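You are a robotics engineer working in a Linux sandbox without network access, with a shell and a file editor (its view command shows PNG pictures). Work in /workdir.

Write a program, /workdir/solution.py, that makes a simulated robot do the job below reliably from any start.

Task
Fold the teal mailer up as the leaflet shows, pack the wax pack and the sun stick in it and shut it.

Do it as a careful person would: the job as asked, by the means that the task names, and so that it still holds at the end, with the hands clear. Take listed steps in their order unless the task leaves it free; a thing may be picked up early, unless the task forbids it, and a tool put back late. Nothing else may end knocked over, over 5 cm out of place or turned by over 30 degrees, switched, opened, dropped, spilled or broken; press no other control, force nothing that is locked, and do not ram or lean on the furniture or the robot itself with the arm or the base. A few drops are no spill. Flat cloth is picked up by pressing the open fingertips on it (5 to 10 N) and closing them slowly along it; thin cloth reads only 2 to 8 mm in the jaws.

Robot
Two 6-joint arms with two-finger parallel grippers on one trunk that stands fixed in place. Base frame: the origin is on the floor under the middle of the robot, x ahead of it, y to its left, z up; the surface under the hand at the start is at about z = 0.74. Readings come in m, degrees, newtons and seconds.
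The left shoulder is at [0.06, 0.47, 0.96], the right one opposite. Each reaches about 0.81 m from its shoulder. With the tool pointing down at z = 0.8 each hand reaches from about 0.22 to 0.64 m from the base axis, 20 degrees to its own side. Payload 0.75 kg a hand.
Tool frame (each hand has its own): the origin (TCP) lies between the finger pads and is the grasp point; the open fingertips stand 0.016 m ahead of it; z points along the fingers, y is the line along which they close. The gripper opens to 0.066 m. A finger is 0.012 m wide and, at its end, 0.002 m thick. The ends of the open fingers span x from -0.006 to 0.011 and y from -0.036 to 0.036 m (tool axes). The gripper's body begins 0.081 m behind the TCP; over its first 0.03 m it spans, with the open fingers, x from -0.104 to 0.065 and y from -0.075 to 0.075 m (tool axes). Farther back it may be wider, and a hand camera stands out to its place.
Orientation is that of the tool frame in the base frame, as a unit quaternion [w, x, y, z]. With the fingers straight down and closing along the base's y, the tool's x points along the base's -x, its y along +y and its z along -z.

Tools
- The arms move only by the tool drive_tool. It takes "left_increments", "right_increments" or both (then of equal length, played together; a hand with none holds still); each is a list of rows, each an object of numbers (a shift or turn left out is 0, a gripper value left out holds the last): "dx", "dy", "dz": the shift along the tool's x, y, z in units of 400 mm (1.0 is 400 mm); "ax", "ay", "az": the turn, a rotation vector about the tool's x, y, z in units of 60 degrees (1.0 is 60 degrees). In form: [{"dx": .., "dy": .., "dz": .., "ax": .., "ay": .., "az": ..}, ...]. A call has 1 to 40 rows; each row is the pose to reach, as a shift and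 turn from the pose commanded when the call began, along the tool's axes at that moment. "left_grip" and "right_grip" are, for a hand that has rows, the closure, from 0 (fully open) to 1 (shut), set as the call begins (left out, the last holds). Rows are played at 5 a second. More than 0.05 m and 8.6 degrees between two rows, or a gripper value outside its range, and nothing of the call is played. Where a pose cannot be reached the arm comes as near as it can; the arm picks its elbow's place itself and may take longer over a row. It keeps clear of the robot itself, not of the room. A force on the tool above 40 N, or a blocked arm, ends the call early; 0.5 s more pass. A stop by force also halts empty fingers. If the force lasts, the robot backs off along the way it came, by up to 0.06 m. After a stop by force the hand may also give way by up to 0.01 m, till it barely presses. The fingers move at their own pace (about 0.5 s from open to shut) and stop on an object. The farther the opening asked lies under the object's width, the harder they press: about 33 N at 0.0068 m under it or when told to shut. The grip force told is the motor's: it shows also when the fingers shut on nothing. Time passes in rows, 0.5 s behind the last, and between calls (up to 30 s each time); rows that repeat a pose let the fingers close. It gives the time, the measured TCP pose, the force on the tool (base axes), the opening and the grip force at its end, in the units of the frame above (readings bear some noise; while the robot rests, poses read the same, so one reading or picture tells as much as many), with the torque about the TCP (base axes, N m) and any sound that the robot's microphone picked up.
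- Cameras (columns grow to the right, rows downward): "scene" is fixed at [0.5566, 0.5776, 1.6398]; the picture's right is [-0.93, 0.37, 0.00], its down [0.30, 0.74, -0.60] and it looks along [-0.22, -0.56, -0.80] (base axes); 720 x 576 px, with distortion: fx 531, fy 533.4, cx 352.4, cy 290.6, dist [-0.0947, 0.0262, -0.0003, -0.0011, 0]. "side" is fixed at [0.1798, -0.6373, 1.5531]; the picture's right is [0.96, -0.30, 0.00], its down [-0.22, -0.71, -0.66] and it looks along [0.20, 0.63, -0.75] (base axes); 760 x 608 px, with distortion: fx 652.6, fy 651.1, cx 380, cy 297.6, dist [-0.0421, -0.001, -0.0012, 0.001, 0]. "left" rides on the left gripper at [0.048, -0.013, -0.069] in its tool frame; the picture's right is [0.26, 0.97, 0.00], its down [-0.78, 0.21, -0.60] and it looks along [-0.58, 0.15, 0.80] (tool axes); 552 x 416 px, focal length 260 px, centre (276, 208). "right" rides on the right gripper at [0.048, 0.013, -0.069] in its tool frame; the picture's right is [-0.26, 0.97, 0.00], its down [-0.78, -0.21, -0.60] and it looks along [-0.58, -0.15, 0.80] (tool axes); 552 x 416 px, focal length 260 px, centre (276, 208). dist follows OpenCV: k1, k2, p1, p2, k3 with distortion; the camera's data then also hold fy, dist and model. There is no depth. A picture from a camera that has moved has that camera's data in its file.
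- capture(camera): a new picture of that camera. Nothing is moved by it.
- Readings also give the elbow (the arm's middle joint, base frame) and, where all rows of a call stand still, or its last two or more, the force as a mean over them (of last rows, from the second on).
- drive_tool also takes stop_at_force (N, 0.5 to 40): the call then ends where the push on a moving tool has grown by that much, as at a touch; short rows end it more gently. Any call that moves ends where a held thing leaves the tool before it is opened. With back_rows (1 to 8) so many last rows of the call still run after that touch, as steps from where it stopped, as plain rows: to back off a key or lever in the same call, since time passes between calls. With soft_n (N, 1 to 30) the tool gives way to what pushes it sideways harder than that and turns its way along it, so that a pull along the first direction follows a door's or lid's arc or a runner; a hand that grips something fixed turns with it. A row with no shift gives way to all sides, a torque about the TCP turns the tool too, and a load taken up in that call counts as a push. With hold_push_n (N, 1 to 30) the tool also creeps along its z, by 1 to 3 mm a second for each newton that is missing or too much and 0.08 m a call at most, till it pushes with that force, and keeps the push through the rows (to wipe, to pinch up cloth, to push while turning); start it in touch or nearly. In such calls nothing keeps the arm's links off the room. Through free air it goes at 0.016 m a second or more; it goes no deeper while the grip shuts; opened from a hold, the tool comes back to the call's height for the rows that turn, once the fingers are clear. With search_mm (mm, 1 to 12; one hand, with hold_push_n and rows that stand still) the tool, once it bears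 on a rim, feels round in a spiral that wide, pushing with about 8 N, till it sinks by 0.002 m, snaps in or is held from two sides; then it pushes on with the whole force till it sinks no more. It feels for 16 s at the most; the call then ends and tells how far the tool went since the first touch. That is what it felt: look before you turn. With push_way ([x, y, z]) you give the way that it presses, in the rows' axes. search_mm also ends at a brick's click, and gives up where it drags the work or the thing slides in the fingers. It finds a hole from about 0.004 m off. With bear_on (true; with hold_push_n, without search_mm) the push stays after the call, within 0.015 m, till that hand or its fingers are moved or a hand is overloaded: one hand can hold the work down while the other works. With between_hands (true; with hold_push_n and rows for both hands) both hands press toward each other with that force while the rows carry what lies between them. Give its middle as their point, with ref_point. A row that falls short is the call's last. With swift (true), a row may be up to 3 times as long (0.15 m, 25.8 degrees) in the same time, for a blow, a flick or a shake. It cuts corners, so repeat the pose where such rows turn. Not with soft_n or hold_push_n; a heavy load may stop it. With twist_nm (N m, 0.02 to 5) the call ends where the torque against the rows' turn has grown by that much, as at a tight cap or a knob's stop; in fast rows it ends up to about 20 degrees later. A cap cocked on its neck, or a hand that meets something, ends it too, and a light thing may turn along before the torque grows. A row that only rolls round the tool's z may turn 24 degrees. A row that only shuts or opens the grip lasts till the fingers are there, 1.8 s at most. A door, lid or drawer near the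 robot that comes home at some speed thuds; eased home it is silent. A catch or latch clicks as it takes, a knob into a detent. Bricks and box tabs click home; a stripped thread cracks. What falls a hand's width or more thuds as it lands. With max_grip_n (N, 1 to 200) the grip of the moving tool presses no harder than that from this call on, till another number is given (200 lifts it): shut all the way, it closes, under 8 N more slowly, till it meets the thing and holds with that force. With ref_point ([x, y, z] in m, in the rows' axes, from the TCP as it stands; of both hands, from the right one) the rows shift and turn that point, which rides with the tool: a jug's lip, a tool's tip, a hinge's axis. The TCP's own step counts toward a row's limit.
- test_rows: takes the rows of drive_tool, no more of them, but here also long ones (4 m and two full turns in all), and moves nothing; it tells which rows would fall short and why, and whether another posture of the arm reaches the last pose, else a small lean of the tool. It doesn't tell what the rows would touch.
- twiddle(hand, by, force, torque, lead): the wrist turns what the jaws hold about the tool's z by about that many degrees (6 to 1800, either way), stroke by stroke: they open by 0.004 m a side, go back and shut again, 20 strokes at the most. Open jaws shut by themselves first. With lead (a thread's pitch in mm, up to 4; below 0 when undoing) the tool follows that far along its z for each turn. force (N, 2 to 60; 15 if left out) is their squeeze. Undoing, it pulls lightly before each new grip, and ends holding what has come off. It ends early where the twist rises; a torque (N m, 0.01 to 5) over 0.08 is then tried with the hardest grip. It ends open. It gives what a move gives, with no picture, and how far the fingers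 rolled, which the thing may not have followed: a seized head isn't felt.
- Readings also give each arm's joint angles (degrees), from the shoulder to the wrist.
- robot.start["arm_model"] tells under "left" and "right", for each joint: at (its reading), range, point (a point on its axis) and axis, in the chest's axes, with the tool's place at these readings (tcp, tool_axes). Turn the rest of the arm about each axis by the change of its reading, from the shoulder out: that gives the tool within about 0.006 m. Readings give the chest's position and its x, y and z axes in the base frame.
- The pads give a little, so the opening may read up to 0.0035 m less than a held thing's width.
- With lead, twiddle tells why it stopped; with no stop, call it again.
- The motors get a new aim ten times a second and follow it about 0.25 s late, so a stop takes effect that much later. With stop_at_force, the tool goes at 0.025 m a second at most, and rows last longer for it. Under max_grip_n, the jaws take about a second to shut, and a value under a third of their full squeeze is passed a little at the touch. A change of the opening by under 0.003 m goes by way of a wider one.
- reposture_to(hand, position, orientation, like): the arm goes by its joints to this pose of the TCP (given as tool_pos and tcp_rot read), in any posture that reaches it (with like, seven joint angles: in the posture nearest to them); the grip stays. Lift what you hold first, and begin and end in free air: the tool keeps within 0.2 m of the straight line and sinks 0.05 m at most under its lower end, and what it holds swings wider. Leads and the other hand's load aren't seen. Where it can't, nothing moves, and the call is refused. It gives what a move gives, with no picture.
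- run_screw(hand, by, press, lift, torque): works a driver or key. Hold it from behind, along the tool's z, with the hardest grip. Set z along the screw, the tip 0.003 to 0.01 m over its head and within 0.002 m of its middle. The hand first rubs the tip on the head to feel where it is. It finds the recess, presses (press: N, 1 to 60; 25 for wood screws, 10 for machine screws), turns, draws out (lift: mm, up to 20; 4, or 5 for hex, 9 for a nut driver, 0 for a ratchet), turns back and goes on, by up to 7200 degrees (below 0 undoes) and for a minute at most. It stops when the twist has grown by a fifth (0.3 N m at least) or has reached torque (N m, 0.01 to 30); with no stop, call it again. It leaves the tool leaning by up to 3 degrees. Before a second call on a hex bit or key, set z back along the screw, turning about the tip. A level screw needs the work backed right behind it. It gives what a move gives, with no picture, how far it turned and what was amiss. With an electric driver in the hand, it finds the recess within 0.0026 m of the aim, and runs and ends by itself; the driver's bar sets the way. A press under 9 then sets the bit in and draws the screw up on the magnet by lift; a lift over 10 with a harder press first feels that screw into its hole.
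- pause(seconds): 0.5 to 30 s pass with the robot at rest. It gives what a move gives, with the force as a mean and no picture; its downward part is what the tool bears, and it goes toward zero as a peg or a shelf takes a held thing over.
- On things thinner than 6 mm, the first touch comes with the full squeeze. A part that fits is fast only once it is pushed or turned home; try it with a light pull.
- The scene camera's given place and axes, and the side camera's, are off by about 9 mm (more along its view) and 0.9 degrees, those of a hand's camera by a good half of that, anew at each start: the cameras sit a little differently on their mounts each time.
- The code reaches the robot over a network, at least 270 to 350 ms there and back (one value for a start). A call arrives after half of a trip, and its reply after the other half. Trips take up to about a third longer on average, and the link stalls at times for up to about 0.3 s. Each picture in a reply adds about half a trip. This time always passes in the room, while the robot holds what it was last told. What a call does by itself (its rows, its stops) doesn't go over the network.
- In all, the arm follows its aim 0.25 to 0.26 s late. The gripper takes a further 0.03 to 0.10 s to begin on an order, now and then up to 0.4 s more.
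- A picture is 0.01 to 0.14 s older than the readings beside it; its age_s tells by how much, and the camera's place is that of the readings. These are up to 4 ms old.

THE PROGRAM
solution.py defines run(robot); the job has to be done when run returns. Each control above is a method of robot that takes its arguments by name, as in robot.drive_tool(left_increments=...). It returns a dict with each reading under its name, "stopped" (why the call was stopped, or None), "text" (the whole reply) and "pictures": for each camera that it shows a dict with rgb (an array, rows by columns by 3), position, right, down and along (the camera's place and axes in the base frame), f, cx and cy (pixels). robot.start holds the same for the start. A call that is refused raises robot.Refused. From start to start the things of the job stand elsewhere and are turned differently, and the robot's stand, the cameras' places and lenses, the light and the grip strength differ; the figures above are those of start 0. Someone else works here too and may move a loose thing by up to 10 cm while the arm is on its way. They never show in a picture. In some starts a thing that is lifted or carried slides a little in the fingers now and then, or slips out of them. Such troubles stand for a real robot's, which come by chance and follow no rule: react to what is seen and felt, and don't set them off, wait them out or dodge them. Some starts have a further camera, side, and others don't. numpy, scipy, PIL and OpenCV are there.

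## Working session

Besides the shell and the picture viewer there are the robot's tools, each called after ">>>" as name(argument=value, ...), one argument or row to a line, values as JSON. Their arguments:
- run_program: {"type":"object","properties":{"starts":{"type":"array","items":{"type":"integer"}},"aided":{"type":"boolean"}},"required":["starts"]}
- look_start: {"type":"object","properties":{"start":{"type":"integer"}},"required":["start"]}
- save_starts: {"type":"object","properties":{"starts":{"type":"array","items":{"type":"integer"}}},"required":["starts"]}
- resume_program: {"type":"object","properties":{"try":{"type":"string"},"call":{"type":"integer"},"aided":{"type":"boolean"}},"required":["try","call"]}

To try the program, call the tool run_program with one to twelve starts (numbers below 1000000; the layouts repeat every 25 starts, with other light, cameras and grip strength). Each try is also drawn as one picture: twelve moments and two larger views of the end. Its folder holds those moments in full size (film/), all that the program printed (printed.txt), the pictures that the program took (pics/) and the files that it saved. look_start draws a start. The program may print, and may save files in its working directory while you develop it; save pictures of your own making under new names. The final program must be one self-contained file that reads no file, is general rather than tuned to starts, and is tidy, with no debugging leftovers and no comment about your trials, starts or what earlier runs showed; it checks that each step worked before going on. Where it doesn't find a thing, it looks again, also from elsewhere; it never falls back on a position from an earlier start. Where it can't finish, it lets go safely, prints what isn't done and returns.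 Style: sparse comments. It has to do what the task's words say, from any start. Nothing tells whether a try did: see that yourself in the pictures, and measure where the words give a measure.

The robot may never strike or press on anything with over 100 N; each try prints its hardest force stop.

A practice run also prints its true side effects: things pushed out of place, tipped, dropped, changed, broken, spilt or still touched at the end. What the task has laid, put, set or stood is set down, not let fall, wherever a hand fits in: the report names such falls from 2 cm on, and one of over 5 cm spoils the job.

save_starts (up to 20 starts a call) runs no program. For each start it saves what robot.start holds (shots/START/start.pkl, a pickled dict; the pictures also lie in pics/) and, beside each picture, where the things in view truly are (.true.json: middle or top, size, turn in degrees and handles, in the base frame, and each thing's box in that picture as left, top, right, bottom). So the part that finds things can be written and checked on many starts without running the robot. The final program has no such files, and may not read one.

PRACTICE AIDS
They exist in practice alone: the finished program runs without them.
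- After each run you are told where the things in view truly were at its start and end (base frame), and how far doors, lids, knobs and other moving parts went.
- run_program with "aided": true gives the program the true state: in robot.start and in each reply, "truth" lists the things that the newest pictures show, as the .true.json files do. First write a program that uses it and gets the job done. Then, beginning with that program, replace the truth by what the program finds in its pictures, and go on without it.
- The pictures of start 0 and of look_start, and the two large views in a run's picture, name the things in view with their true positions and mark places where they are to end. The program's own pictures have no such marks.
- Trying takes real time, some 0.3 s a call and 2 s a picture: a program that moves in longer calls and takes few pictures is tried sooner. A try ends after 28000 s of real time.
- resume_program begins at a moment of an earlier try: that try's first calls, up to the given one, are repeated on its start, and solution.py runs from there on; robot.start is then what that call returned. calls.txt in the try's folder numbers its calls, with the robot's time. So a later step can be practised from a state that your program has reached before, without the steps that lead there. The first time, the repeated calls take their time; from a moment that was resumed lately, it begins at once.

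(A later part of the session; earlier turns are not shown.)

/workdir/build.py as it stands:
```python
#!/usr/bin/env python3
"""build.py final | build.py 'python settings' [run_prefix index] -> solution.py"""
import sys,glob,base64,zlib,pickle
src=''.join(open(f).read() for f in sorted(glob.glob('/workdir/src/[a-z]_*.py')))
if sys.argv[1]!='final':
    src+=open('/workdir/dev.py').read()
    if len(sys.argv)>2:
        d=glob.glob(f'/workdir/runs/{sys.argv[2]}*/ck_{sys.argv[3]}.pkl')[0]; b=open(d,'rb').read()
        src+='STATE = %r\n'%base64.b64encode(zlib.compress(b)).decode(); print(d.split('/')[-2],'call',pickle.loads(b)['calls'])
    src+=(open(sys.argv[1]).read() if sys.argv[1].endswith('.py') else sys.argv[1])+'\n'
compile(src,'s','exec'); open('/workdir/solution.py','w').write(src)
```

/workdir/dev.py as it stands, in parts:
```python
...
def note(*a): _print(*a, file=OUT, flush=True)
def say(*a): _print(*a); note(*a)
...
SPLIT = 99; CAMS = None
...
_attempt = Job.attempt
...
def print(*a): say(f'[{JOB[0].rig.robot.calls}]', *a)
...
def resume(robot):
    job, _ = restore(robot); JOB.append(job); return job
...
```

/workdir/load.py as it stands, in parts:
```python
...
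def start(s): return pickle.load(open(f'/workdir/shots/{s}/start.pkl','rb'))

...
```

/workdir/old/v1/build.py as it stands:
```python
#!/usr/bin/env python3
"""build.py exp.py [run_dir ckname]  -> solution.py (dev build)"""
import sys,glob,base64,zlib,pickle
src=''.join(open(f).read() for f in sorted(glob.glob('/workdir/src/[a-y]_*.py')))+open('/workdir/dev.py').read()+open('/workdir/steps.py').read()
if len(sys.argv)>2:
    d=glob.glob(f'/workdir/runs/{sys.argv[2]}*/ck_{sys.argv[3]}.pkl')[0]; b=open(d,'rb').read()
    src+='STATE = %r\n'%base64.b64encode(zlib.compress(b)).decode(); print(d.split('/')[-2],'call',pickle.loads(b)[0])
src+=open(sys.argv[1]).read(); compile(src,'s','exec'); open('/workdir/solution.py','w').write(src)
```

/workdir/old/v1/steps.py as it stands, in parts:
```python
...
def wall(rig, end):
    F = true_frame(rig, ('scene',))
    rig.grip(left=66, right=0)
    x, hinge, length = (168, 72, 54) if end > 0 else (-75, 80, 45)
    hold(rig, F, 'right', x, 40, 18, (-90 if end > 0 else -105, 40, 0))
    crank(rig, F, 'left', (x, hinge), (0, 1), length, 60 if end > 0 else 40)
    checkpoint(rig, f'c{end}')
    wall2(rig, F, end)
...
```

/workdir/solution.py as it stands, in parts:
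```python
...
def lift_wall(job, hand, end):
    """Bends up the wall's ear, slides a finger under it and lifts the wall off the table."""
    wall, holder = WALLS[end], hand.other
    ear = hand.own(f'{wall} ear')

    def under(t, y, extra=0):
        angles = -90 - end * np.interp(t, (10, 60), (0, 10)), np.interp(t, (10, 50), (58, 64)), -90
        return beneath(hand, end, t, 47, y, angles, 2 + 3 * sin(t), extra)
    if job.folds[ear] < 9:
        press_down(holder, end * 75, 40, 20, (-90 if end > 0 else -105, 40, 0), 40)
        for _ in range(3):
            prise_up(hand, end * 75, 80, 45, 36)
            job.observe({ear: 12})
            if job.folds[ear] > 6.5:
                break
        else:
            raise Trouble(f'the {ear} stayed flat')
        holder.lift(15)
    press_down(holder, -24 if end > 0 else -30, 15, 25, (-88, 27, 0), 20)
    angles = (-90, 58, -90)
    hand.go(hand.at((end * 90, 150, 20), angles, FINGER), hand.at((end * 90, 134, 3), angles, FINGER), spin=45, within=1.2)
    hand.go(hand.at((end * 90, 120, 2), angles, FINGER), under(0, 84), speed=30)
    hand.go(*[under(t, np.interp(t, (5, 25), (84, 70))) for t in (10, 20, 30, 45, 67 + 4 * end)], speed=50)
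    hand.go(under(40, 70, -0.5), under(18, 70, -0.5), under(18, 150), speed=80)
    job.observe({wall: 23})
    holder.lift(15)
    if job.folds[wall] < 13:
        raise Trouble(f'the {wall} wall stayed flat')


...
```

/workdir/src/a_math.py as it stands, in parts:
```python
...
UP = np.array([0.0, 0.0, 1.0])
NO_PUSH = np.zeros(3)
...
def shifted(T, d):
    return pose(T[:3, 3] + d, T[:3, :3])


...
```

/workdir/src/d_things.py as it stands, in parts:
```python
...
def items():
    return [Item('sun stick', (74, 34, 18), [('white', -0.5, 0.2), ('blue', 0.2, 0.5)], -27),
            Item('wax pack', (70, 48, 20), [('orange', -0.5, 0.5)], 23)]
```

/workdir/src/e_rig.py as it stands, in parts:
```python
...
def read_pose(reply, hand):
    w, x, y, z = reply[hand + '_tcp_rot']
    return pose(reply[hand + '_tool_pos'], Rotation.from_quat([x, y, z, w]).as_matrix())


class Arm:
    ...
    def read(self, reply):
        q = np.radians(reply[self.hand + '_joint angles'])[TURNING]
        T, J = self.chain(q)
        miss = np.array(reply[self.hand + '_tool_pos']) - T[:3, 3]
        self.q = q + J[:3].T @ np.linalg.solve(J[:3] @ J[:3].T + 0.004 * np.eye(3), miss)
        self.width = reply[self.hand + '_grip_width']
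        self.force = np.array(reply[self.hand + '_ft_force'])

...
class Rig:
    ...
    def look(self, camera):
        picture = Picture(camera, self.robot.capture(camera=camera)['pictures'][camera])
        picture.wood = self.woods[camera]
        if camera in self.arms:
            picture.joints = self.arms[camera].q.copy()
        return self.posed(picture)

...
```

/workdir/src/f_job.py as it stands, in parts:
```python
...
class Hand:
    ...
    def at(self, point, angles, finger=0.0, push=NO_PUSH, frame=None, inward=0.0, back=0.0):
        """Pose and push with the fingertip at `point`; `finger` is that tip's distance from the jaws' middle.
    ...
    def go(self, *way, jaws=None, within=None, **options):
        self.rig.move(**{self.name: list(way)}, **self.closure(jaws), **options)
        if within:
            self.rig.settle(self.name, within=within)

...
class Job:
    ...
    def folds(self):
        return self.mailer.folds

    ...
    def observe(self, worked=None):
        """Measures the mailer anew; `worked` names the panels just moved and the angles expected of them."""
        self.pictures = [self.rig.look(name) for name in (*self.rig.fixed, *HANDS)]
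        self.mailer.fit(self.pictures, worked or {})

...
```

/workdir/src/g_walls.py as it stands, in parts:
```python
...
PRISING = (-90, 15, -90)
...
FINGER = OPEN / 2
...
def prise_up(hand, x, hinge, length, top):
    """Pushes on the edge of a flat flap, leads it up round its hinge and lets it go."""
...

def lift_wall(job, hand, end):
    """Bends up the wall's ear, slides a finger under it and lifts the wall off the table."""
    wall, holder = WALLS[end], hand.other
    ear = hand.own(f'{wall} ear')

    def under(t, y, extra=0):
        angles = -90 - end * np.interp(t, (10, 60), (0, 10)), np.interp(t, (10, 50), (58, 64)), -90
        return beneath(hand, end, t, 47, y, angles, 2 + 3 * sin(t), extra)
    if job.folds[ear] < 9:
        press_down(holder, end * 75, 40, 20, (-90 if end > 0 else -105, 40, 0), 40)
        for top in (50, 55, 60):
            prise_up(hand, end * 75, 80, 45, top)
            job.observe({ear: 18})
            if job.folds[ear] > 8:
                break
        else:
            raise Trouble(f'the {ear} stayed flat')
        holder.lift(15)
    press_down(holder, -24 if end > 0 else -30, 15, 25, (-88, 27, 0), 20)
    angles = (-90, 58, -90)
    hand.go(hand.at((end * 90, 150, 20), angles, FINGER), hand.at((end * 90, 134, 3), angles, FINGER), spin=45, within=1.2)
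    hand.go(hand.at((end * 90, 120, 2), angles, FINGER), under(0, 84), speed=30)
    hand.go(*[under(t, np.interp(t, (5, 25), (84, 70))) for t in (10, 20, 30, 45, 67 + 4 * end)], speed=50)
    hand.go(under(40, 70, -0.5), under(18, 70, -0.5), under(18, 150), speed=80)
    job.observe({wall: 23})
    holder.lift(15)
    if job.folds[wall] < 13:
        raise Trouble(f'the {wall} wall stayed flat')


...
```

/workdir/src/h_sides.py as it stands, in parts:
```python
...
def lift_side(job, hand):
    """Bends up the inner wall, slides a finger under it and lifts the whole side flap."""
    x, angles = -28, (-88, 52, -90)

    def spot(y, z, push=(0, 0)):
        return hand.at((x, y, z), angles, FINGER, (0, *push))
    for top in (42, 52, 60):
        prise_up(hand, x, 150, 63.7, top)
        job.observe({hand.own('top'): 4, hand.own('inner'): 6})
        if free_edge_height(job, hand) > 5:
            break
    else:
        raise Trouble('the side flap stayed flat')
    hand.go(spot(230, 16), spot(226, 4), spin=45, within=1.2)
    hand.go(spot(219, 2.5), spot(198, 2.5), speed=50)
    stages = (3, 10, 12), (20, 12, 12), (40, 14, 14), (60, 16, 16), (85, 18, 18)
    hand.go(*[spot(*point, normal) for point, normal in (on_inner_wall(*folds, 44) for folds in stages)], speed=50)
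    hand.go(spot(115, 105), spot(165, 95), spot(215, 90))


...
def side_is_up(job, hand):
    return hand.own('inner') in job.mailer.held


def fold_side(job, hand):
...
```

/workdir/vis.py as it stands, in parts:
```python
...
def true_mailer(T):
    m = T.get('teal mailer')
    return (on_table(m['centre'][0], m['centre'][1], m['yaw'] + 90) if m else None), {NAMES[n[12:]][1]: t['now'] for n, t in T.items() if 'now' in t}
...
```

```bash
cd /workdir && (sed -n '/== 7/,/== 8/p' runs/076_start408/full.txt | head -22; echo; sed -n '/== 7/,/== 9/p' runs/076_start406/full.txt | grep -v "latch_side\|roll_side\| w[0-9]") | cut -c1-175 | grep -v "sun stick\|wax pack" | sed 's/  */ /g; s/w 6[0-9.]*//' ; grep -l "stayed down" runs/0[5-7]*/printed.txt | tr '\n' ' '; echo; grep -l "stayed flat" runs/0[67]*/printed.txt | tr '\n' ' '
```

```text
== 7 folding the right side (call 353, 755 s)
 ck fold_sider 353
[362] fold_side:1485 | 405 -2 -3 || err 4.3 1.9 -0.1 
[371] clamp_front:1358 F=87 | 390 -4 -4 || err 4.4 1.3 -0.3 
 w1.6
[386] fold_side:1490 B=86 Lid=2 | 389 -3 -4 || err 4.1 2.1 -0.1 
[396] lift_side:1413 | 389 -1 -4 || err 4.6 2.7 0.2 
 [400] lift_side:1418 r tip [-27.7 206.1 30.9] miss [-0.4 0.4 0.9] f [ 2. -2. -6.]  | 389 -1 -4/0
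 [402] lift_side:1419 r tip [-20.3 192.3 26.7] miss [ 7. 14.6 -1.8] f [-10. 22. 14.]  | 390 2 -3/0
 [404] lift_side:1421 r tip [-30. 45.5 134.9] miss [-2.7 0.2 -0.3] f [-4. 6. 2.]  | 391 3 -3/0
 [406] lift_side:1422 r tip [-27.8 194.3 118. ] miss [-0.6 -0.4 2. ] f [ 4. -3. -4.]  ri=14 | 391 3 -3/0
[411] fold_side:1493 | 391 3 -3 || err 5.0 2.0 0.4 ri-7 rt+8
[411] folding the right side: the side flap stayed down
[423] attempt:1028 F=79 | 388 1 -4 || err 4.9 2.1 0.4 ri-7 rt+6 rfe+5
 ck fold_sider 423
[430] fold_side:1485 F=84 | 388 1 -4 || err 4.7 1.9 0.3 ri-6 rt+6
[439] clamp_front:1358 F=88 rt=8 | 384 0 -4 || err 5.2 2.1 -0.1 ri-6
 w1.8
[455] fold_side:1490 | 384 1 -4 || err 4.1 1.7 -0.3 ri-6
[465] lift_side:1413 rt=4 | 383 1 -4 || err 4.9 2.8 -0.3 lt-5

== 7 folding the right side (call 359, 982 s)
 ck fold_sider 359
[368] fold_side:1485 | 410 0 -5 || err -3.9 1.1 -0.0 ri+7 rt-9
[380] clamp_front:1358 F=91 B=71 rt=-6 | 391 2 -5 || err -2.7 1.4 0.1 ri+8
[396] fold_side:1490 B=88 | 392 1 -5 || err -3.1 0.4 -0.1 ri+9
[404] lift_side:1413 li=4 rt=2 | 392 1 -5 || err -2.9 1.0 0.0 
[415] lift_side:1413 | 393 1 -5 || err -3.3 1.1 0.3 
 [419] lift_side:1418 r tip [-26.8 206.1 29.9] miss [ 0.5 0.4 -0.1] f [ 4. -3. -7.]  | 393 1 -5/0
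 [421] lift_side:1419 r tip [-28.1 175.9 29.6] miss [-0.8 -1.8 1.1] f [-4. 3. 3.]  ro=4 | 393 1 -5/0
 [423] lift_side:1421 r tip [-28. 47.1 132. ] miss [-0.8 1.8 -3.3] f [-5. 8. 2.]  ri=10 rt=13 ro=91 | 393 1 -5/0
 [425] lift_side:1422 r tip [-28.3 193.1 118.4] miss [-1. -1.6 2.4] f [ 5. -4. -4.]  ri=3 rt=5 | 393 1 -5/0
[430] fold_side:1493 ro=45 | 393 1 -5 || err -2.8 0.8 0.4 
[457] fold_side:1500 rbe=102 | 393 -1 -5 || err -3.2 1.7 0.2 rfe+8
== 8 folding the left side (call 465, 1286 s)
 ck fold_sidel 465
[473] fold_side:1485 li=1 rt=90 ri=89 rbe=89 | 393 -2 -5 || err -3.4 0.5 0.5 
[485] clamp_front:1358 | 392 -2 -4 || err -2.7 1.4 -0.3 
[497] lift_side:1413 | 393 -3 -4 || err -3.5 1.7 -0.4 
 [502] lift_side:1418 l tip [-26.7 204.8 30.3] miss [ 0.5 -0.9 0.3] f [ 1. -0. -5.]  | 393 -2 -4/0
 [504] lift_side:1419 l tip [-23.1 192.3 25.5] miss [ 4.2 14.6 -3. ] f [-11. 17. 12.]  | 394 -4 -5/0
 [506] lift_side:1421 l tip [-32.1 41.8 133.7] miss [-4.8 -3.5 -1.5] f [-7. 4. 1.]  li=14 | 395 -5 -6/0
 [508] lift_side:1422 l tip [-30. 192.6 115. ] miss [-2.7 -2.1 -1. ] f [ 7. -2. -4.]  | 395 -5 -6/0
[513] fold_side:1493 | 395 -5 -6 || err -3.1 1.5 0.5 
[513] folding the left side: the side flap stayed down
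[525] attempt:1028 | 395 -2 -5 || err -2.6 0.4 0.1 lbe+6
 ck fold_sidel 525
[532] fold_side:1485 | 395 -2 -5 || err -3.1 1.0 0.2 lbe+6
[541] clamp_front:1358 lt=3 | 394 -1 -5 || err -3.0 1.9 0.7 lbe+7
[553] lift_side:1413 | 394 -1 -5 || err -3.3 1.2 0.5 li-8 lt+9 lbe+7
 [558] lift_side:1418 l tip [-28.7 204.6 29.8] miss [-1.4 -1.1 -0.2] f [ 3. -2. -6.]  | 394 -1 -5/0
 [560] lift_side:1419 l tip [-29.3 172.6 27.2] miss [-2. -5.1 -1.3] f [-5. 3. 4.]  | 394 -1 -5/0
 [562] lift_side:1421 l tip [-29.4 43.4 132.8] miss [-2.1 -2. -2.5] f [-6. 6. 1.]  li=26 lt=10 lo=87 | 394 -1 -5/0
 [564] lift_side:1422 l tip [-30. 191.2 114.2] miss [-2.7 -3.5 -1.8] f [ 7. -2. -3.]  li=16 lt=4 lo=42 | 394 -1 -5/0
[569] fold_side:1493 | 394 -1 -5 || err -3.2 1.0 0.3 lbe+7
[598] fold_side:1500 lbe=108 | 393 0 -4 || err -3.5 2.4 -0.1 lfe+5 li+10
runs/055_start3/printed.txt runs/066_start101/printed.txt runs/066_start104/printed.txt runs/075_start406/printed.txt runs/076_start406/printed.txt runs/076_start408/printed.txt 
runs/066_start101/printed.txt runs/066_start105/printed.txt runs/066_start115/printed.txt runs/070_start206/printed.txt runs/070_start224/printed.txt runs/071_start206/printed.txt runs/071_start209/printed.txt runs/071_start219/printed.txt runs/071_start224/printed.txt runs/075_start408/printed.txt 
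```

```bash
cd /workdir && python3 - <<'E'
import glob,re
for d in sorted(glob.glob('runs/06[3-6]*')+glob.glob('runs/074*')):
    try: L=open(d+'/full.txt').read().split('\n')
    except: continue
    out=[]
    for l in L:
        m=re.match(r'\[\d+\] (lift_wall|lift_side|fold_side|raise_wall):\d+ (.*?)\|',l)
        if not m: continue
        kv=dict(x.split('=') for x in m[2].split())
        keys={'lift_wall':('lbe','rbe','lfe','rfe','B','F'),'raise_wall':('B','F'),'lift_side':('li','ri'),'fold_side':('lo','ro')}[m[1]]
        s=','.join(k+v for k,v in kv.items() if k in keys)
        if s or m[1].startswith('lift'): out.append(s or '-')
    print(d[5:],' '.join(out))
E
```

```text
063_start17 
064_start17 
065_start17 
066_start101 lbe5 lbe26 B23 B20 B85 lfe14 F23 F85 - - ri4 - ro43 ro90 - li3 -
066_start102 rbe6 rbe25 B22 B86 lfe10 F19 F88,B82 ri10 ro43 ro90 - lo44 lo90
066_start104 lbe6 lbe28 B23 B86 lfe11 F23 F86 - - - ro43 ro90 - - - lo39 lo90
066_start105 lbe7 lbe26 B21 B86 lfe12 F22 F86,B83 li5,ri5 ro43 ro90 li9 lo43 lo90
066_start107 lbe6 B21,lbe12 B83 lfe11 F21 F87 li4,ri7 ro43 ro90 li9 lo43 lo90
066_start108 - lbe4 lbe9 B22,lbe12 B84 lfe6 F22,lfe12 F88 ri5 - ro43 ro90 - lo43 lo90
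066_start110 rbe6 rbe22 B20 B84 lfe16 F20 F87 ri7 ro43 ro90 li4 lo43 lo86
066_start111 lbe7 B22,lbe12 B85 lfe11 F24 F87 li4,ri5 ro43 ro90 - lo44 lo88
066_start113 lbe6 lbe24 B22 B84 lfe5 F22,lfe12 F87 - ro43 ro90 - lo43 lo90
066_start114 - lbe7 B20,lbe12 B87 lfe7 F21,lfe12 F88,B83 li4,ri9 ro43 ro90 li9 lo44 lo90
066_start115 lbe6 lbe21 B20 B27 B83 lfe7 lfe20 F21 F85 ri5 ro43 ro90 li4 lo43 lo89
066_start116 rbe5 rbe26 B22 B86 lfe15 F21 F88,B83 li5 ro43 ro90 - lo47 lo90
074_start206 - lbe29 B21 B17 B86 lfe5 F21,lfe12 F86,B83 - ro43 ro90 li3 lo44 lo94
074_start219 lbe4 lbe32,rfe4 B23,rfe0 B86 lfe5 lfe18 F20,lbe-0 F87 - ro43 ro90 - lo43 lo88
074_start301 lbe7 lbe26 B22 B85 lfe14 F22,lbe-8 F88 ri7 ro43 ro90 li6 lo44 lo89
074_start302 rbe7 rbe30 B23 B86 lfe19 F20 F88,B83 ri6 ro43 ro90 li5 lo43 lo94
074_start304 lbe9 B24 B85 lfe13 F23 F88,B82 ri7 ro43 ro90 - lo46 lo88
074_start311 lbe5 lbe28 B21 B86 lfe8 F23,lfe12 F84 ri8 ro43 ro90 li8 lo43 lo86
074_start312 lfe3,rbe7 rbe26 B20 B85 lfe24 F19,lbe-16 F89 li6,ri7 ro42 ro90 li8 lo43 lo90
074_start317 lbe9 B23 B86 lfe13 F22 F88 ri8 ro43 ro90 li5 lo43 lo88
```

```bash
cd /workdir && python3 - <<'E'
import re
L=open('runs/075_start411/calls.txt').read().strip().split('\n')
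n=0;out=[];prev=None;k=0
for l in L:
    p=l.split()
    if len(p)<4 or not p[0].isdigit(): continue
    if p[3]=='capture':
        n+=1
        if prev!='capture': out.append(f'[{p[0]} pic{n} {float(p[1]):.0f}s +{k}]'); k=0
    else: k+=1
    prev=p[3]
print(' '.join(out[-34:]))
E
ls runs/075_start411/pics | grep png | tail -4; ./mm.py 075_start411 20 5 320 _side 7
```

```text
[193 pic70 403s +7] [200 pic74 416s +3] [210 pic78 435s +6] [224 pic82 460s +10] [246 pic86 530s +18] [253 pic90 544s +3] [267 pic94 579s +10] [279 pic98 614s +8] [287 pic102 634s +4] [302 pic106 671s +11] [317 pic110 708s +11] [326 pic114 731s +5] [334 pic118 743s +4] [351 pic122 779s +13] [361 pic126 795s +6] [373 pic130 813s +8] [384 pic134 832s +7] [407 pic138 902s +19] [420 pic142 927s +9] [431 pic146 942s +7] [448 pic150 976s +13] [473 pic154 1038s +21] [486 pic158 1062s +9] [498 pic162 1078s +8] [512 pic166 1110s +10] [539 pic170 1176s +23] [552 pic174 1200s +9] [563 pic178 1214s +7] [580 pic182 1249s +13] [607 pic186 1314s +23] [620 pic190 1338s +9] [628 pic194 1350s +4] [645 pic198 1384s +13] [670 pic202 1449s +21]
707_scene.png
708_side.png
709_left.png
710_right.png
```

View /workdir/tmp/m.png

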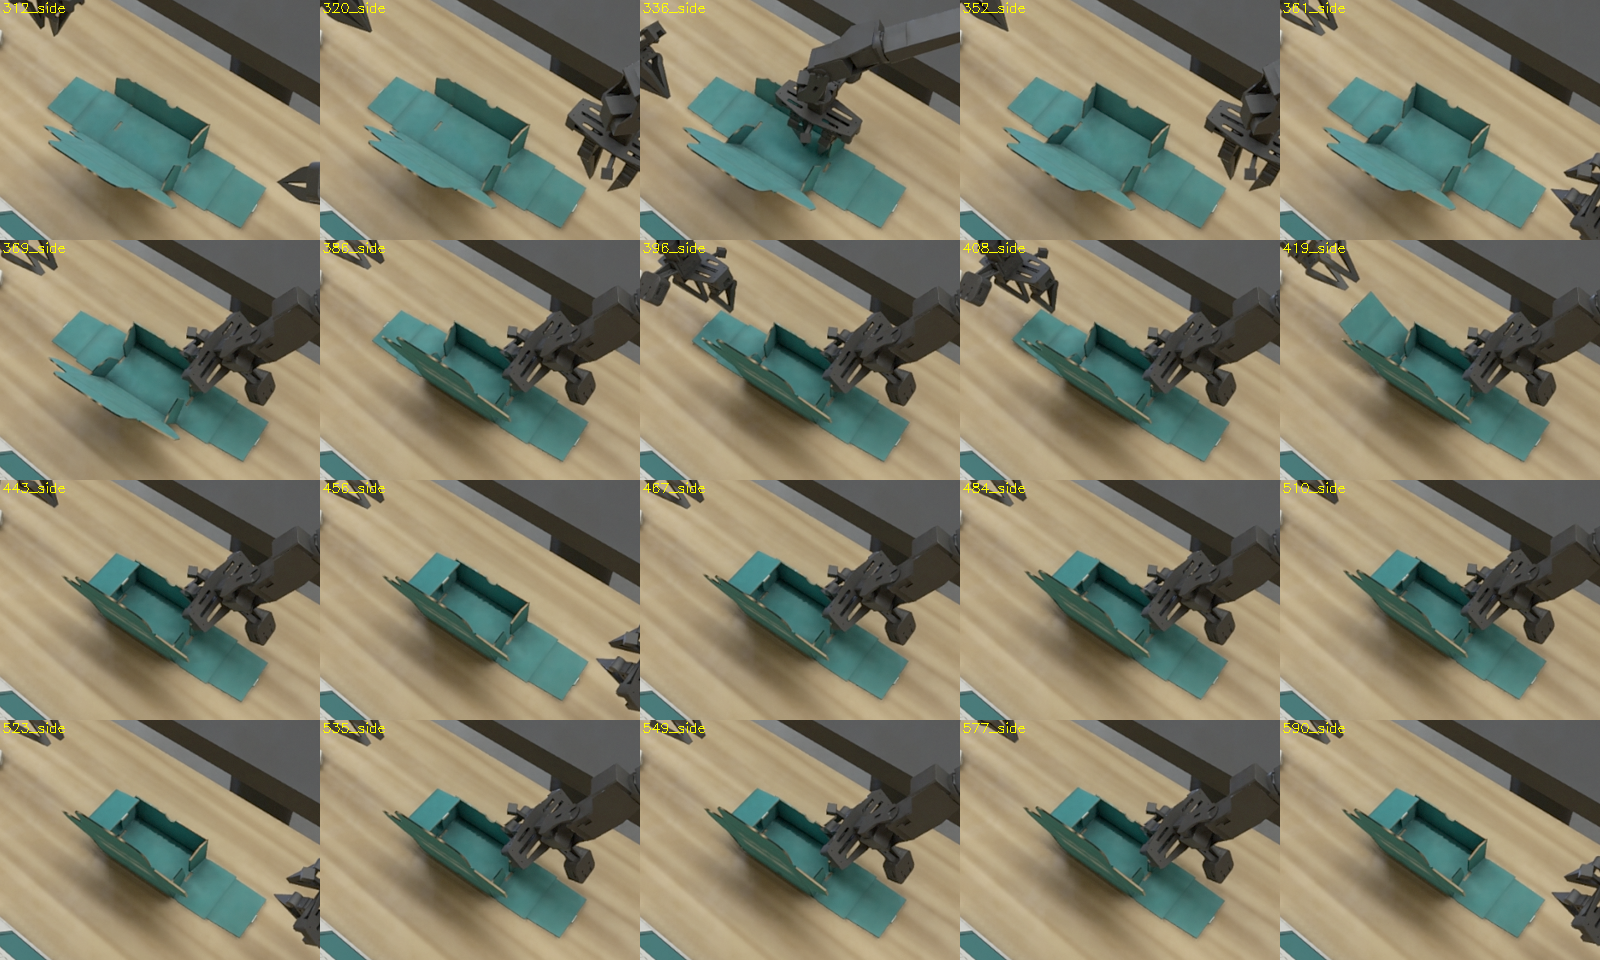

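```bash
cd /workdir && cat > x8.py <<'E'
WATCH=['roll_side','roll_again','latch_side','stand_back_wall']; CAMS=['side']; SPLIT=2
def adopt(robot):
    job=resume(robot); rig=job.rig
    for h,arm in rig.arms.items():
        r=robot.reposture_to(hand=h,position=[float(x) for x in np.array(robot.start[h+'_tool_pos'])+[0,0,0.01]],orientation=[float(x) for x in robot.start[h+'_tcp_rot']],like=[float(x) for x in robot.start[h+'_joint angles']])
        arm.read(r); arm.told=shifted(read_pose(robot.start,h),0.01*UP); arm.aimed=arm.q.copy(); arm.lead=np.zeros(6); arm.push=NO_PUSH
    for c in ('scene','side','left','right'): rig.look(c)
    F,K=true_mailer(rig.robot.truth); job.mailer.frame=F; job.folds.update(K); note(K)
    return job
def run(robot):
    job=adopt(robot)
    for _ in range(N):
        if side_is_up(job,job.right): break
        fold_side(job,job.right)
    say('up',side_is_up(job,job.right))
N=2
E
./build.py x8.py 076_start411 3
```

```text
076_start411 call 73
```

>>> resume_program(
  try="075_start411",
  call=423,
  aided=true,
)

```text
start 411: the program crashed; ended at 1031 s after 62 calls; force stops 1, the hardest at 40 N; side effects: guest mailer front is still touched; guest mailer right side is still touched; guest mailer right inner is still touched; picture: runs/077_start411/film.png
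truly, at the start (base frame, m): teal mailer middle [0.347, -0.004, 0.741], turned -131.0 degrees; wax pack middle [0.392, 0.255, 0.75], turned 17.0 degrees; teal mailer inside top [0.35, -0.007, 0.743], turned -131.0 degrees; sun stick middle [0.348, -0.324, 0.749], turned -96.0 degrees; teal mailer left front ear middle [0.354, 0.124, 0.741], turned to -0.0 degrees (shut 90.0, open 0.0); teal mailer front wall middle [0.286, 0.048, 0.741], turned to 0.0 degrees (shut 90.0, open 0.0); teal mailer left outer wall middle [0.422, 0.083, 0.741], turned to -0.0 degrees (shut 90.0, open 0.0); teal mailer left wall top middle [0.445, 0.109, 0.741], turned to -0.0 degrees (shut 90.0, open 0.0); teal mailer left inner wall middle [0.467, 0.135, 0.741], turned to -0.0 degrees (shut 90.0, open 0.0); teal mailer right outer wall middle [0.272, -0.091, 0.741], turned to -0.0 degrees (shut 90.0, open 0.0); teal mailer right wall top middle [0.249, -0.118, 0.741], turned to -0.0 degrees (shut 90.0, open 0.0); teal mailer right inner wall middle [0.227, -0.143, 0.741], turned to -0.0 degrees (shut 90.0, open 0.0); teal mailer right back ear middle [0.341, -0.132, 0.741], turned to 0.0 degrees (shut 90.0, open 0.0); teal mailer right front ear middle [0.221, -0.029, 0.741], turned to -0.0 degrees (shut 90.0, open 0.0); teal mailer left back ear middle [0.473, 0.021, 0.741], turned to 0.0 degrees (shut 90.0, open 0.0); teal mailer back wall middle [0.408, -0.057, 0.741], turned to -0.0 degrees (shut 90.0, open 0.0)
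truly, at the end (base frame, m): teal mailer middle [0.393, -0.009, 0.741], turned -90.0 degrees; wax pack middle [0.436, 0.434, 0.75], turned 51.0 degrees; teal mailer inside top [0.397, -0.009, 0.743], turned -90.0 degrees; sun stick middle [0.433, -0.436, 0.749], turned -50.0 degrees; teal mailer right inner wall middle [0.393, -0.061, 0.795], turned to 92.4 degrees (shut 90.0, open 0.0); teal mailer right wall top middle [0.393, -0.089, 0.808], turned to 26.5 degrees (shut 90.0, open 0.0); teal mailer right outer wall middle [0.393, -0.091, 0.773], turned to 90.8 degrees (shut 90.0, open 0.0); teal mailer front wall middle [0.343, -0.009, 0.773], turned to 89.2 degrees (shut 90.0, open 0.0); teal mailer left front ear middle [0.364, 0.068, 0.772], turned to 97.6 degrees (shut 90.0, open 0.0); teal mailer left back ear middle [0.422, 0.069, 0.772], turned to 97.3 degrees (shut 90.0, open 0.0); teal mailer right lid wing middle [0.448, -0.104, 0.851], turned to -1.3 degrees (shut 90.0, open 0.0); teal mailer back wall middle [0.443, -0.009, 0.773], turned to 87.3 degrees (shut 90.0, open 0.0); teal mailer left outer wall middle [0.392, 0.106, 0.741], turned to -0.0 degrees (shut 90.0, open 0.0); teal mailer lid middle [0.448, -0.009, 0.852], turned to -1.0 degrees (shut 90.0, open 0.0); teal mailer left lid wing middle [0.448, 0.086, 0.851], turned to -0.3 degrees (shut 90.0, open 0.0); teal mailer left wall top middle [0.392, 0.141, 0.742], turned to 0.8 degrees (shut 90.0, open 0.0)
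truly, parts that move: teal mailer left front ear turns from 90 (shut) to 0 (open) degrees: -0 at the start, -16.3 to 167 on the way, 97.6 at the end; teal mailer front wall turns from 90 (shut) to 0 (open) degrees: 0 at the start, 0 to 143.7 on the way, 89.2 at the end; teal mailer left outer wall turns from 90 (shut) to 0 (open) degrees: -0 at the start, -15.7 to 1 on the way, -0 at the end; teal mailer left wall top turns from 90 (shut) to 0 (open) degrees: -0 at the start, -0.1 to 10.1 on the way, 0.8 at the end; teal mailer left inner wall turns from 90 (shut) to 0 (open) degrees: -0 at the start, -0 to 2 on the way, 0.7 at the end; teal mailer right outer wall turns from 90 (shut) to 0 (open) degrees: -0 at the start, -0.1 to 91.5 on the way, 90.8 at the end; teal mailer right wall top turns from 90 (shut) to 0 (open) degrees: -0 at the start, -0 to 80.6 on the way, 26.5 at the end; teal mailer right inner wall turns from 90 (shut) to 0 (open) degrees: -0 at the start, -0 to 113.3 on the way, 92.4 at the end
   [133] STOP latch_side:1460 stopped in row 3 (right hand): the force on the tool passed its limit at 40 N (the readings are from after the stop); the commanded pose is now the me
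Traceback (most recent call last):
  File "solution.py", line 1952, in run
    fold_side(job,job.right)
    ~~~~~~~~~^^^^^^^^^^^^^^^
  File "solution.py", line 1498, in fold_side
    latch_side(job, hand)
    ~~~~~~~~~~^^^^^^^^^^^
  File "solution.py", line 1460, in latch_side
    hand.go(hand.at((6, 51, 10), angles, 18), speed=25, jaws=36)
    ~~~~~~~^^^^^^^^^^^^^^^^^^^^^^^^^^^^^^^^^^^^^^^^^^^^^^^^^^^^^
  File "solution.py", line 1887, in spy_go
    _go(hand, *way[i:i + SPLIT], **(options if i + SPLIT >= len(way) else {k: v for k, v in options.items() if k not in ('hold', 'within')}))
    ~~~^^^^^^^^^^^^^^^^^^^^^^^^^^^^^^^^^^^^^^^^^^^^^^^^^^^^^^^^^^^^^^^^^^^^^^^^^^^^^^^^^^^^^^^^^^^^^^^^^^^^^^^^^^^^^^^^^^^^^^^^^^^^^^^^^^^^^^
  File "solution.py", line 933, in go
    self.rig.move(**{self.name: list(way)}, **self.closure(jaws), **options)
    ~~~~~~~~~~~~~^^^^^^^^^^^^^^^^^^^^^^^^^^^^^^^^^^^^^^^^^^^^^^^^^^^^^^^^^^^
  File "solution.py", line 806, in move
    self.drive({hand: plan[3] for hand, plan in plans.items()}, **options)
    ~~~~~~~~~~^^^^^^^^^^^^^^^^^^^^^^^^^^^^^^^^^^^^^^^^^^^^^^^^^^^^^^^^^^^^
  File "solution.py", line 738, in drive
    raise Trouble(f'a move was stopped: {reply["stopped"]}')
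<run_path>.Trouble: a move was stopped: stopped in row 3 (right hand): the force on the tool passed its limit at 40 N (the readings are from after the stop); the commanded pose is now the measured one
```

```bash
cd /workdir && cut -c1-330 runs/077_start411/full.txt | sed 's/  */ /g' | head -30; cat src/b_card.py | sed -n 1,50p
```

```text
{'left inner': 0.7, 'right top': 45.5, 'left top': 0.9, 'right inner': 66.5, 'left wing': -0.3, 'right wing': 1.2, 'right outer': 51.8, 'left outer': -0.2, 'right front ear': 89.4, 'left front ear': 97.6, 'right back ear': 86.5, 'left back ear': 97.4}
[83] fold_side:1485 F=87 B=78 lfe=98 lbe=97 ro=52 rt=46 ri=66 rfe=89 rbe=86 | 397 -8 2 || err 2.5 0.5 0.1 rfe+6
[95] clamp_front:1358 | 395 -8 2 || err 2.6 0.7 -0.1 rfe+6
 [98] stand_back_wall:1394 r tip [ 79.3 95.6 135.9] miss [ -4.3 0.6 -14.1] f [-9. 4. 2.] w 60.1 | 395 -8 2/0
 [100] stand_back_wall:1394 r tip [65.4 59.1 68.9] miss [ -4.8 1.1 -11.1] f [-7. 6. 6.] w 59.9 rbe=96 ro=55 | 395 -8 2/0
 [106] stand_back_wall:1395 r tip [51.3 60.5 74.9] miss [ 0.3 2.5 -5.1] f [ 2. 2. -5.] w 11.9 F=93 | 394 -9 1/5
 w2.2
 [110] stand_back_wall:1398 r tip [ 62.5 152.6 176.9] miss [ -1.9 2.6 -13.1] f [ 9. -2. -4.] w 40.1 F=88 ri=55 | 392 -10 -1/0
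[117] fold_side:1490 ro=50 rt=37 | 392 -10 -1 || err 1.5 -0.0 0.4 rbe-7
 [119] roll_again:1448 r tip [-12.1 109.7 90.9] miss [ -4.1 0.9 -10. ] f [-2. 1. 3.] w 53.9 | 392 -10 -1/0
 [125] roll_again:1448 r tip [-10.1 108.5 56.6] miss [-2.1 -0.3 -1.7] f [-0. -1. -4.] w 54.0 rt=47 ri=70 rbe=103 | 392 -10 -1/0
 [127] roll_again:1449 r tip [-8.3 67.2 49.5] miss [ -0.3 7.8 -11.5] f [-4. 8. 3.] w 54.4 rt=44 rfe=101 ro=78 B=86 | 392 -10 0/0
 [129] roll_again:1450 r tip [-7.9 61.9 49.8] miss [ 0.1 -3.3 -0.9] f [-4. 6. 12.] w 42.9 ri=101 rt=14 ro=91 B=90 | 392 -10 0/0
 [131] roll_again:1451 r tip [-7.4 60.9 51. ] miss [ 0.6 -8.1 17. ] f [-11. 15. 28.] w 41.7 rfe=139 | 392 -10 0/0
 [133] STOP latch_side:1460 stopped in row 3 (right hand): the force on the tool passed its limit at 40 N (the readings are from after the stop); the commanded pose is now the me
# The mailer's frame: x toward the lid, y along the floor's long side, z up from the table.
CARD = 2.6
WALL = 63.0


def mirrored(half):
    return half + [(x, -y) for x, y in half[::-1]]


def die_cut():
    """name: (parent, hinge point, hinge axis, outline), parents first."""
    cut = {
        'floor': (None, (0, 0), (0, 1), mirrored([(49, 83.2), (-49, 83.2)])),
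        'front': ('floor', (-49, 0), (0, 1),
                  mirrored([(-49, 80), (-112, 80), (-112, 11.3), (-106.3, 9), (-102.3, 3)])),
        'back': ('floor', (49, 0), (0, -1), mirrored([(112, 80), (49, 80)])),
        'lid': ('back', (112, 0), (0, -1), mirrored([(206.5, 72), (112, 72)])),
        'tuck': ('lid', (206.5, 0), (0, -1),
                 mirrored([(263.8, 44), (262.2, 53), (257.5, 60.7), (251, 65.3), (245, 67), (206.5, 67.3)])),
    }
    ear = [(109.9, 80), (108.5, 101), (95, 125), (55.5, 125), (52, 121.5), (52, 80)]
    side = {
        'outer': ('floor', 83.2, [(49.5, 83.2), (49.5, 146.4), (-49.5, 146.4), (-49.5, 83.2)]),
        'top': ('outer', 146.4, [(46, 146.4), (46, 153.2), (-46, 153.2), (-46, 146.4)]),
        'inner': ('top', 153.2, [(45.7, 153.2), (42.7, 213.7), (-42.7, 213.7), (-45.7, 153.2)]),
        'front ear': ('front', 80, [(-x, y) for x, y in ear[::-1]]),
        'back ear': ('back', 80, ear),
        'wing': ('lid', 72, [(200, 72), (180, 126), (156, 126), (142.8, 117), (132.8, 108),
                             (125.3, 99.5), (118.8, 88.5), (112.5, 72)]),
    }
    for hand, s in SIDES.items():
        for name, (parent, y, outline) in side.items():
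            cut[f'{hand} {name}'] = (f'{hand} {parent}' if parent in side else parent, (0, s * y), (s, 0),
                                     [(u, s * v) for u, v in outline[::s]])
    return {name: (parent, np.r_[point, CARD / 2] * MM, np.r_[axis, 0.0],
                   np.array([(x, y, CARD / 2) for x, y in outline]) * MM)
            for name, (parent, point, axis, outline) in cut.items()}


PANELS = die_cut()


PANEL_NAMES = list(PANELS)
HINGES = PANEL_NAMES[1:]


def panel_poses(frame, folds):
    T = {None: frame}
    for name, (parent, point, axis, _) in PANELS.items():
        T[name] = T[parent] @ about(point, axis * np.radians(folds.get(name, 0.0)))
```

```bash
cd /workdir && sed -i 's/arm.told=shifted(read_pose(robot.start,h),0.01\*UP)/arm.told=read_pose(r,h)/; s/+\[0,0,0.01\]/+[0,0,0.03]/; s/^N=2/N=1/' x8.py && sed -i 's/^        fold_side(job,job.right)/        try: fold_side(job,job.right)\n        except Trouble as t: say(t); break/' x8.py && ./build.py x8.py 076_start411 3
```

```text
076_start411 call 73
```

>>> resume_program(
  try="075_start411",
  call=423,
  aided=true,
)

```text
start 411: the program ran to its end; ended at 1026 s after 61 calls; force stops 1, the hardest at 40 N; side effects: guest mailer front is still touched; guest mailer right side is still touched; guest mailer right roll is still touched; picture: runs/078_start411/film.png
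truly, at the start (base frame, m): teal mailer middle [0.347, -0.004, 0.741], turned -131.0 degrees; wax pack middle [0.392, 0.255, 0.75], turned 17.0 degrees; teal mailer inside top [0.35, -0.007, 0.743], turned -131.0 degrees; sun stick middle [0.348, -0.324, 0.749], turned -96.0 degrees; teal mailer left front ear middle [0.354, 0.124, 0.741], turned to -0.0 degrees (shut 90.0, open 0.0); teal mailer front wall middle [0.286, 0.048, 0.741], turned to 0.0 degrees (shut 90.0, open 0.0); teal mailer left outer wall middle [0.422, 0.083, 0.741], turned to -0.0 degrees (shut 90.0, open 0.0); teal mailer left wall top middle [0.445, 0.109, 0.741], turned to -0.0 degrees (shut 90.0, open 0.0); teal mailer left inner wall middle [0.467, 0.135, 0.741], turned to -0.0 degrees (shut 90.0, open 0.0); teal mailer right outer wall middle [0.272, -0.091, 0.741], turned to -0.0 degrees (shut 90.0, open 0.0); teal mailer right wall top middle [0.249, -0.118, 0.741], turned to -0.0 degrees (shut 90.0, open 0.0); teal mailer right inner wall middle [0.227, -0.143, 0.741], turned to -0.0 degrees (shut 90.0, open 0.0); teal mailer right back ear middle [0.341, -0.132, 0.741], turned to 0.0 degrees (shut 90.0, open 0.0); teal mailer right front ear middle [0.221, -0.029, 0.741], turned to -0.0 degrees (shut 90.0, open 0.0); teal mailer left back ear middle [0.473, 0.021, 0.741], turned to 0.0 degrees (shut 90.0, open 0.0); teal mailer back wall middle [0.408, -0.057, 0.741], turned to -0.0 degrees (shut 90.0, open 0.0)
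truly, at the end (base frame, m): teal mailer middle [0.406, -0.001, 0.742], turned -85.0 degrees; wax pack middle [0.436, 0.434, 0.75], turned 51.0 degrees; teal mailer inside top [0.41, -0.001, 0.743], turned -85.0 degrees; sun stick middle [0.433, -0.436, 0.749], turned -50.0 degrees; teal mailer right wall top middle [0.412, -0.082, 0.807], turned to 45.6 degrees (shut 90.0, open 0.0); teal mailer right inner wall middle [0.41, -0.051, 0.798], turned to 66.4 degrees (shut 90.0, open 0.0); teal mailer front wall middle [0.355, -0.005, 0.773], turned to 87.4 degrees (shut 90.0, open 0.0); teal mailer right front ear middle [0.383, -0.079, 0.772], turned to 101.9 degrees (shut 90.0, open 0.0); teal mailer left front ear middle [0.37, 0.074, 0.773], turned to 97.5 degrees (shut 90.0, open 0.0); teal mailer right outer wall middle [0.413, -0.084, 0.773], turned to 89.6 degrees (shut 90.0, open 0.0); teal mailer right back ear middle [0.446, -0.075, 0.775], turned to 96.0 degrees (shut 90.0, open 0.0); teal mailer right lid wing middle [0.484, -0.09, 0.849], turned to 1.1 degrees (shut 90.0, open 0.0); teal mailer left back ear middle [0.433, 0.079, 0.775], turned to 97.3 degrees (shut 90.0, open 0.0); teal mailer back wall middle [0.46, 0.004, 0.773], turned to 79.1 degrees (shut 90.0, open 0.0); teal mailer left outer wall middle [0.396, 0.114, 0.742], turned to -0.1 degrees (shut 90.0, open 0.0); teal mailer lid middle [0.476, 0.005, 0.85], turned to -1.2 degrees (shut 90.0, open 0.0)
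truly, parts that move: teal mailer left front ear turns from 90 (shut) to 0 (open) degrees: -0 at the start, -0 to 97.6 on the way, 97.5 at the end; teal mailer front wall turns from 90 (shut) to 0 (open) degrees: 0 at the start, 0 to 87.8 on the way, 87.4 at the end; teal mailer left outer wall turns from 90 (shut) to 0 (open) degrees: -0 at the start, -0.2 to -0 on the way, -0.1 at the end; teal mailer left wall top turns from 90 (shut) to 0 (open) degrees: -0 at the start, -0 to 0.9 on the way, 0.8 at the end; teal mailer left inner wall turns from 90 (shut) to 0 (open) degrees: -0 at the start, -0 to 0.7 on the way, 0.7 at the end; teal mailer right outer wall turns from 90 (shut) to 0 (open) degrees: -0 at the start, -0 to 91.1 on the way, 89.6 at the end; teal mailer right wall top turns from 90 (shut) to 0 (open) degrees: -0 at the start, -0 to 45.9 on the way, 45.6 at the end; teal mailer right inner wall turns from 90 (shut) to 0 (open) degrees: -0 at the start, -0 to 67.2 on the way, 66.4 at the end
   [132] STOP latch_side:1460 stopped in row 4 (right hand): the force on the tool passed its limit at 40 N (the readings are from after the stop); the commanded pose is now the me
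a move was stopped: stopped in row 4 (right hand): the force on the tool passed its limit at 40 N (the readings are from after the stop); the commanded pose is now the measured one
up False
```

```bash
cd /workdir && cut -c1-200 runs/078_start411/full.txt | sed 's/  */ /g' | sed -n 2,34p
```

```text
[83] fold_side:1485 F=86 B=78 lfe=98 lbe=97 ro=52 rt=46 ri=66 rfe=89 rbe=86 | 397 -8 2 || err 2.6 0.6 0.1 rfe+6
[95] clamp_front:1358 | 398 -9 2 || err 2.0 1.1 -0.4 rfe+6
 [98] stand_back_wall:1394 r tip [ 86.8 94.5 153.4] miss [ 2.6 -0.5 3.4] f [-9. 3. 2.] w 59.8 | 398 -8 1/0
 [100] stand_back_wall:1394 r tip [73.3 58.2 83.1] miss [2.7 0.2 3.1] f [-8. 4. 3.] w 59.8 | 398 -8 1/0
 [106] stand_back_wall:1395 r tip [54.4 59.9 82.1] miss [3.4 1.9 2.1] f [ 0. -0. 2.] w 12.2 B=84 | 398 -8 1/0
 w2.1
 [110] stand_back_wall:1398 r tip [ 68.2 151.9 193.3] miss [3.8 1.9 3.3] f [ 9. -3. -3.] w 39.9 B=80 | 398 -8 1/0
[117] fold_side:1490 | 398 -8 1 || err 1.8 0.6 0.3 rfe+13
 [119] roll_again:1448 r tip [ -4.2 107.5 104.5] miss [ 3.8 -0.4 3.5] f [-2. 2. 3.] w 54.1 | 398 -8 1/0
 [124] roll_again:1448 r tip [ -8.4 107.4 59.3] miss [-0.4 -0.5 0.2] f [-0. 0. 3.] w 54.1 | 398 -8 1/0
 [126] roll_again:1449 r tip [-1.8 57.3 75.1] miss [ 6.2 -2.1 14.1] f [-10. 12. 16.] w 54.1 rfe=108 ro=91 rbe=93 | 399 -6 2/0
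 [128] roll_again:1450 r tip [ 1.6 61. 67.2] miss [ 9.6 -4.2 16.6] f [-5. 5. 12.] w 37.7 rfe=101 | 401 -4 3/0
 [130] roll_again:1451 r tip [ 2.2 62.3 64.1] miss [10.2 -6.7 30.1] f [-13. 15. 29.] w 33.3 rfe=115 | 401 -4 3/0
 [132] STOP latch_side:1460 stopped in row 4 (right hand): the force on the tool passed its limit at 40 N (the readings are from after the stop); the commanded pose is now the me
a move was stopped: stopped in row 4 (right hand): the force on the tool passed its limit at 40 N (the readings are from after the stop); the commanded pose is now the measured one
up False
```

```bash
cd /workdir && python3 - <<'E'
def sub(f,a,b):
    s=open(f).read(); assert s.count(a)==1,(f,a,s.count(a)); open(f,'w').write(s.replace(a,b))
sub('src/g_walls.py','''    if job.folds[ear] < 9:
''','''    if job.folds[ear] > 36:
        flatten_ear(hand, end)
    elif job.folds[ear] < 9:
''')
sub('src/g_walls.py','''        for top in (50, 55, 60):
            prise_up(hand, end * 75, 80, 45, top)
            job.observe({ear: 18})
            if job.folds[ear] > 8:''','''        for _ in range(3):
            prise_up(hand, end * 75, 80, 45, 40)
            job.observe({ear: 12})
            if job.folds[ear] > 6.5:''')
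sub('src/g_walls.py','''def lift_wall(job, hand, end):
''','''def flatten_ear(hand, end):
    """Presses down an ear that stands too steep to lead a finger under the wall."""
    def spot(y, z, push=0):
        return hand.at((end * 75, y, z), PRISING, FINGER, -push * UP)
    hand.go(spot(130, 80), spot(78, 70), spin=45, within=2)
    hand.go(spot(82, 40), spot(98, 22), spot(112, 4), spot(112, 3, 5), speed=40, hold=10)
    hand.go(spot(108, 50), spot(150, 50))


def lift_wall(job, hand, end):
''')
sub('src/h_sides.py','for top in (42, 52, 60):','for top in (40, 46, 52):')
E
cat > x7.py <<'E'
WATCH=['crease_back']; CAMS=['side']; SPLIT=3; STOP=4
_attempt.__defaults__=(2,)
E
./build.py x7.py 076_start411 3
```

```text
076_start411 call 73
```

```bash
cd /workdir && ./mm.py 076_start411 12 4 400 _side,_left 0; ls runs/076_start411/pics | grep png | tail -24 | tr '\n' ' '
```

```text
142_left.png 143_right.png 145_side.png 154_side.png 156_side.png 158_side.png 161_side.png 162_scene.png 163_side.png 164_left.png 165_right.png 167_side.png 181_scene.png 182_side.png 183_left.png 184_right.png 188_scene.png 189_side.png 190_left.png 191_right.png 205_scene.png 206_side.png 207_left.png 208_right.png 
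```

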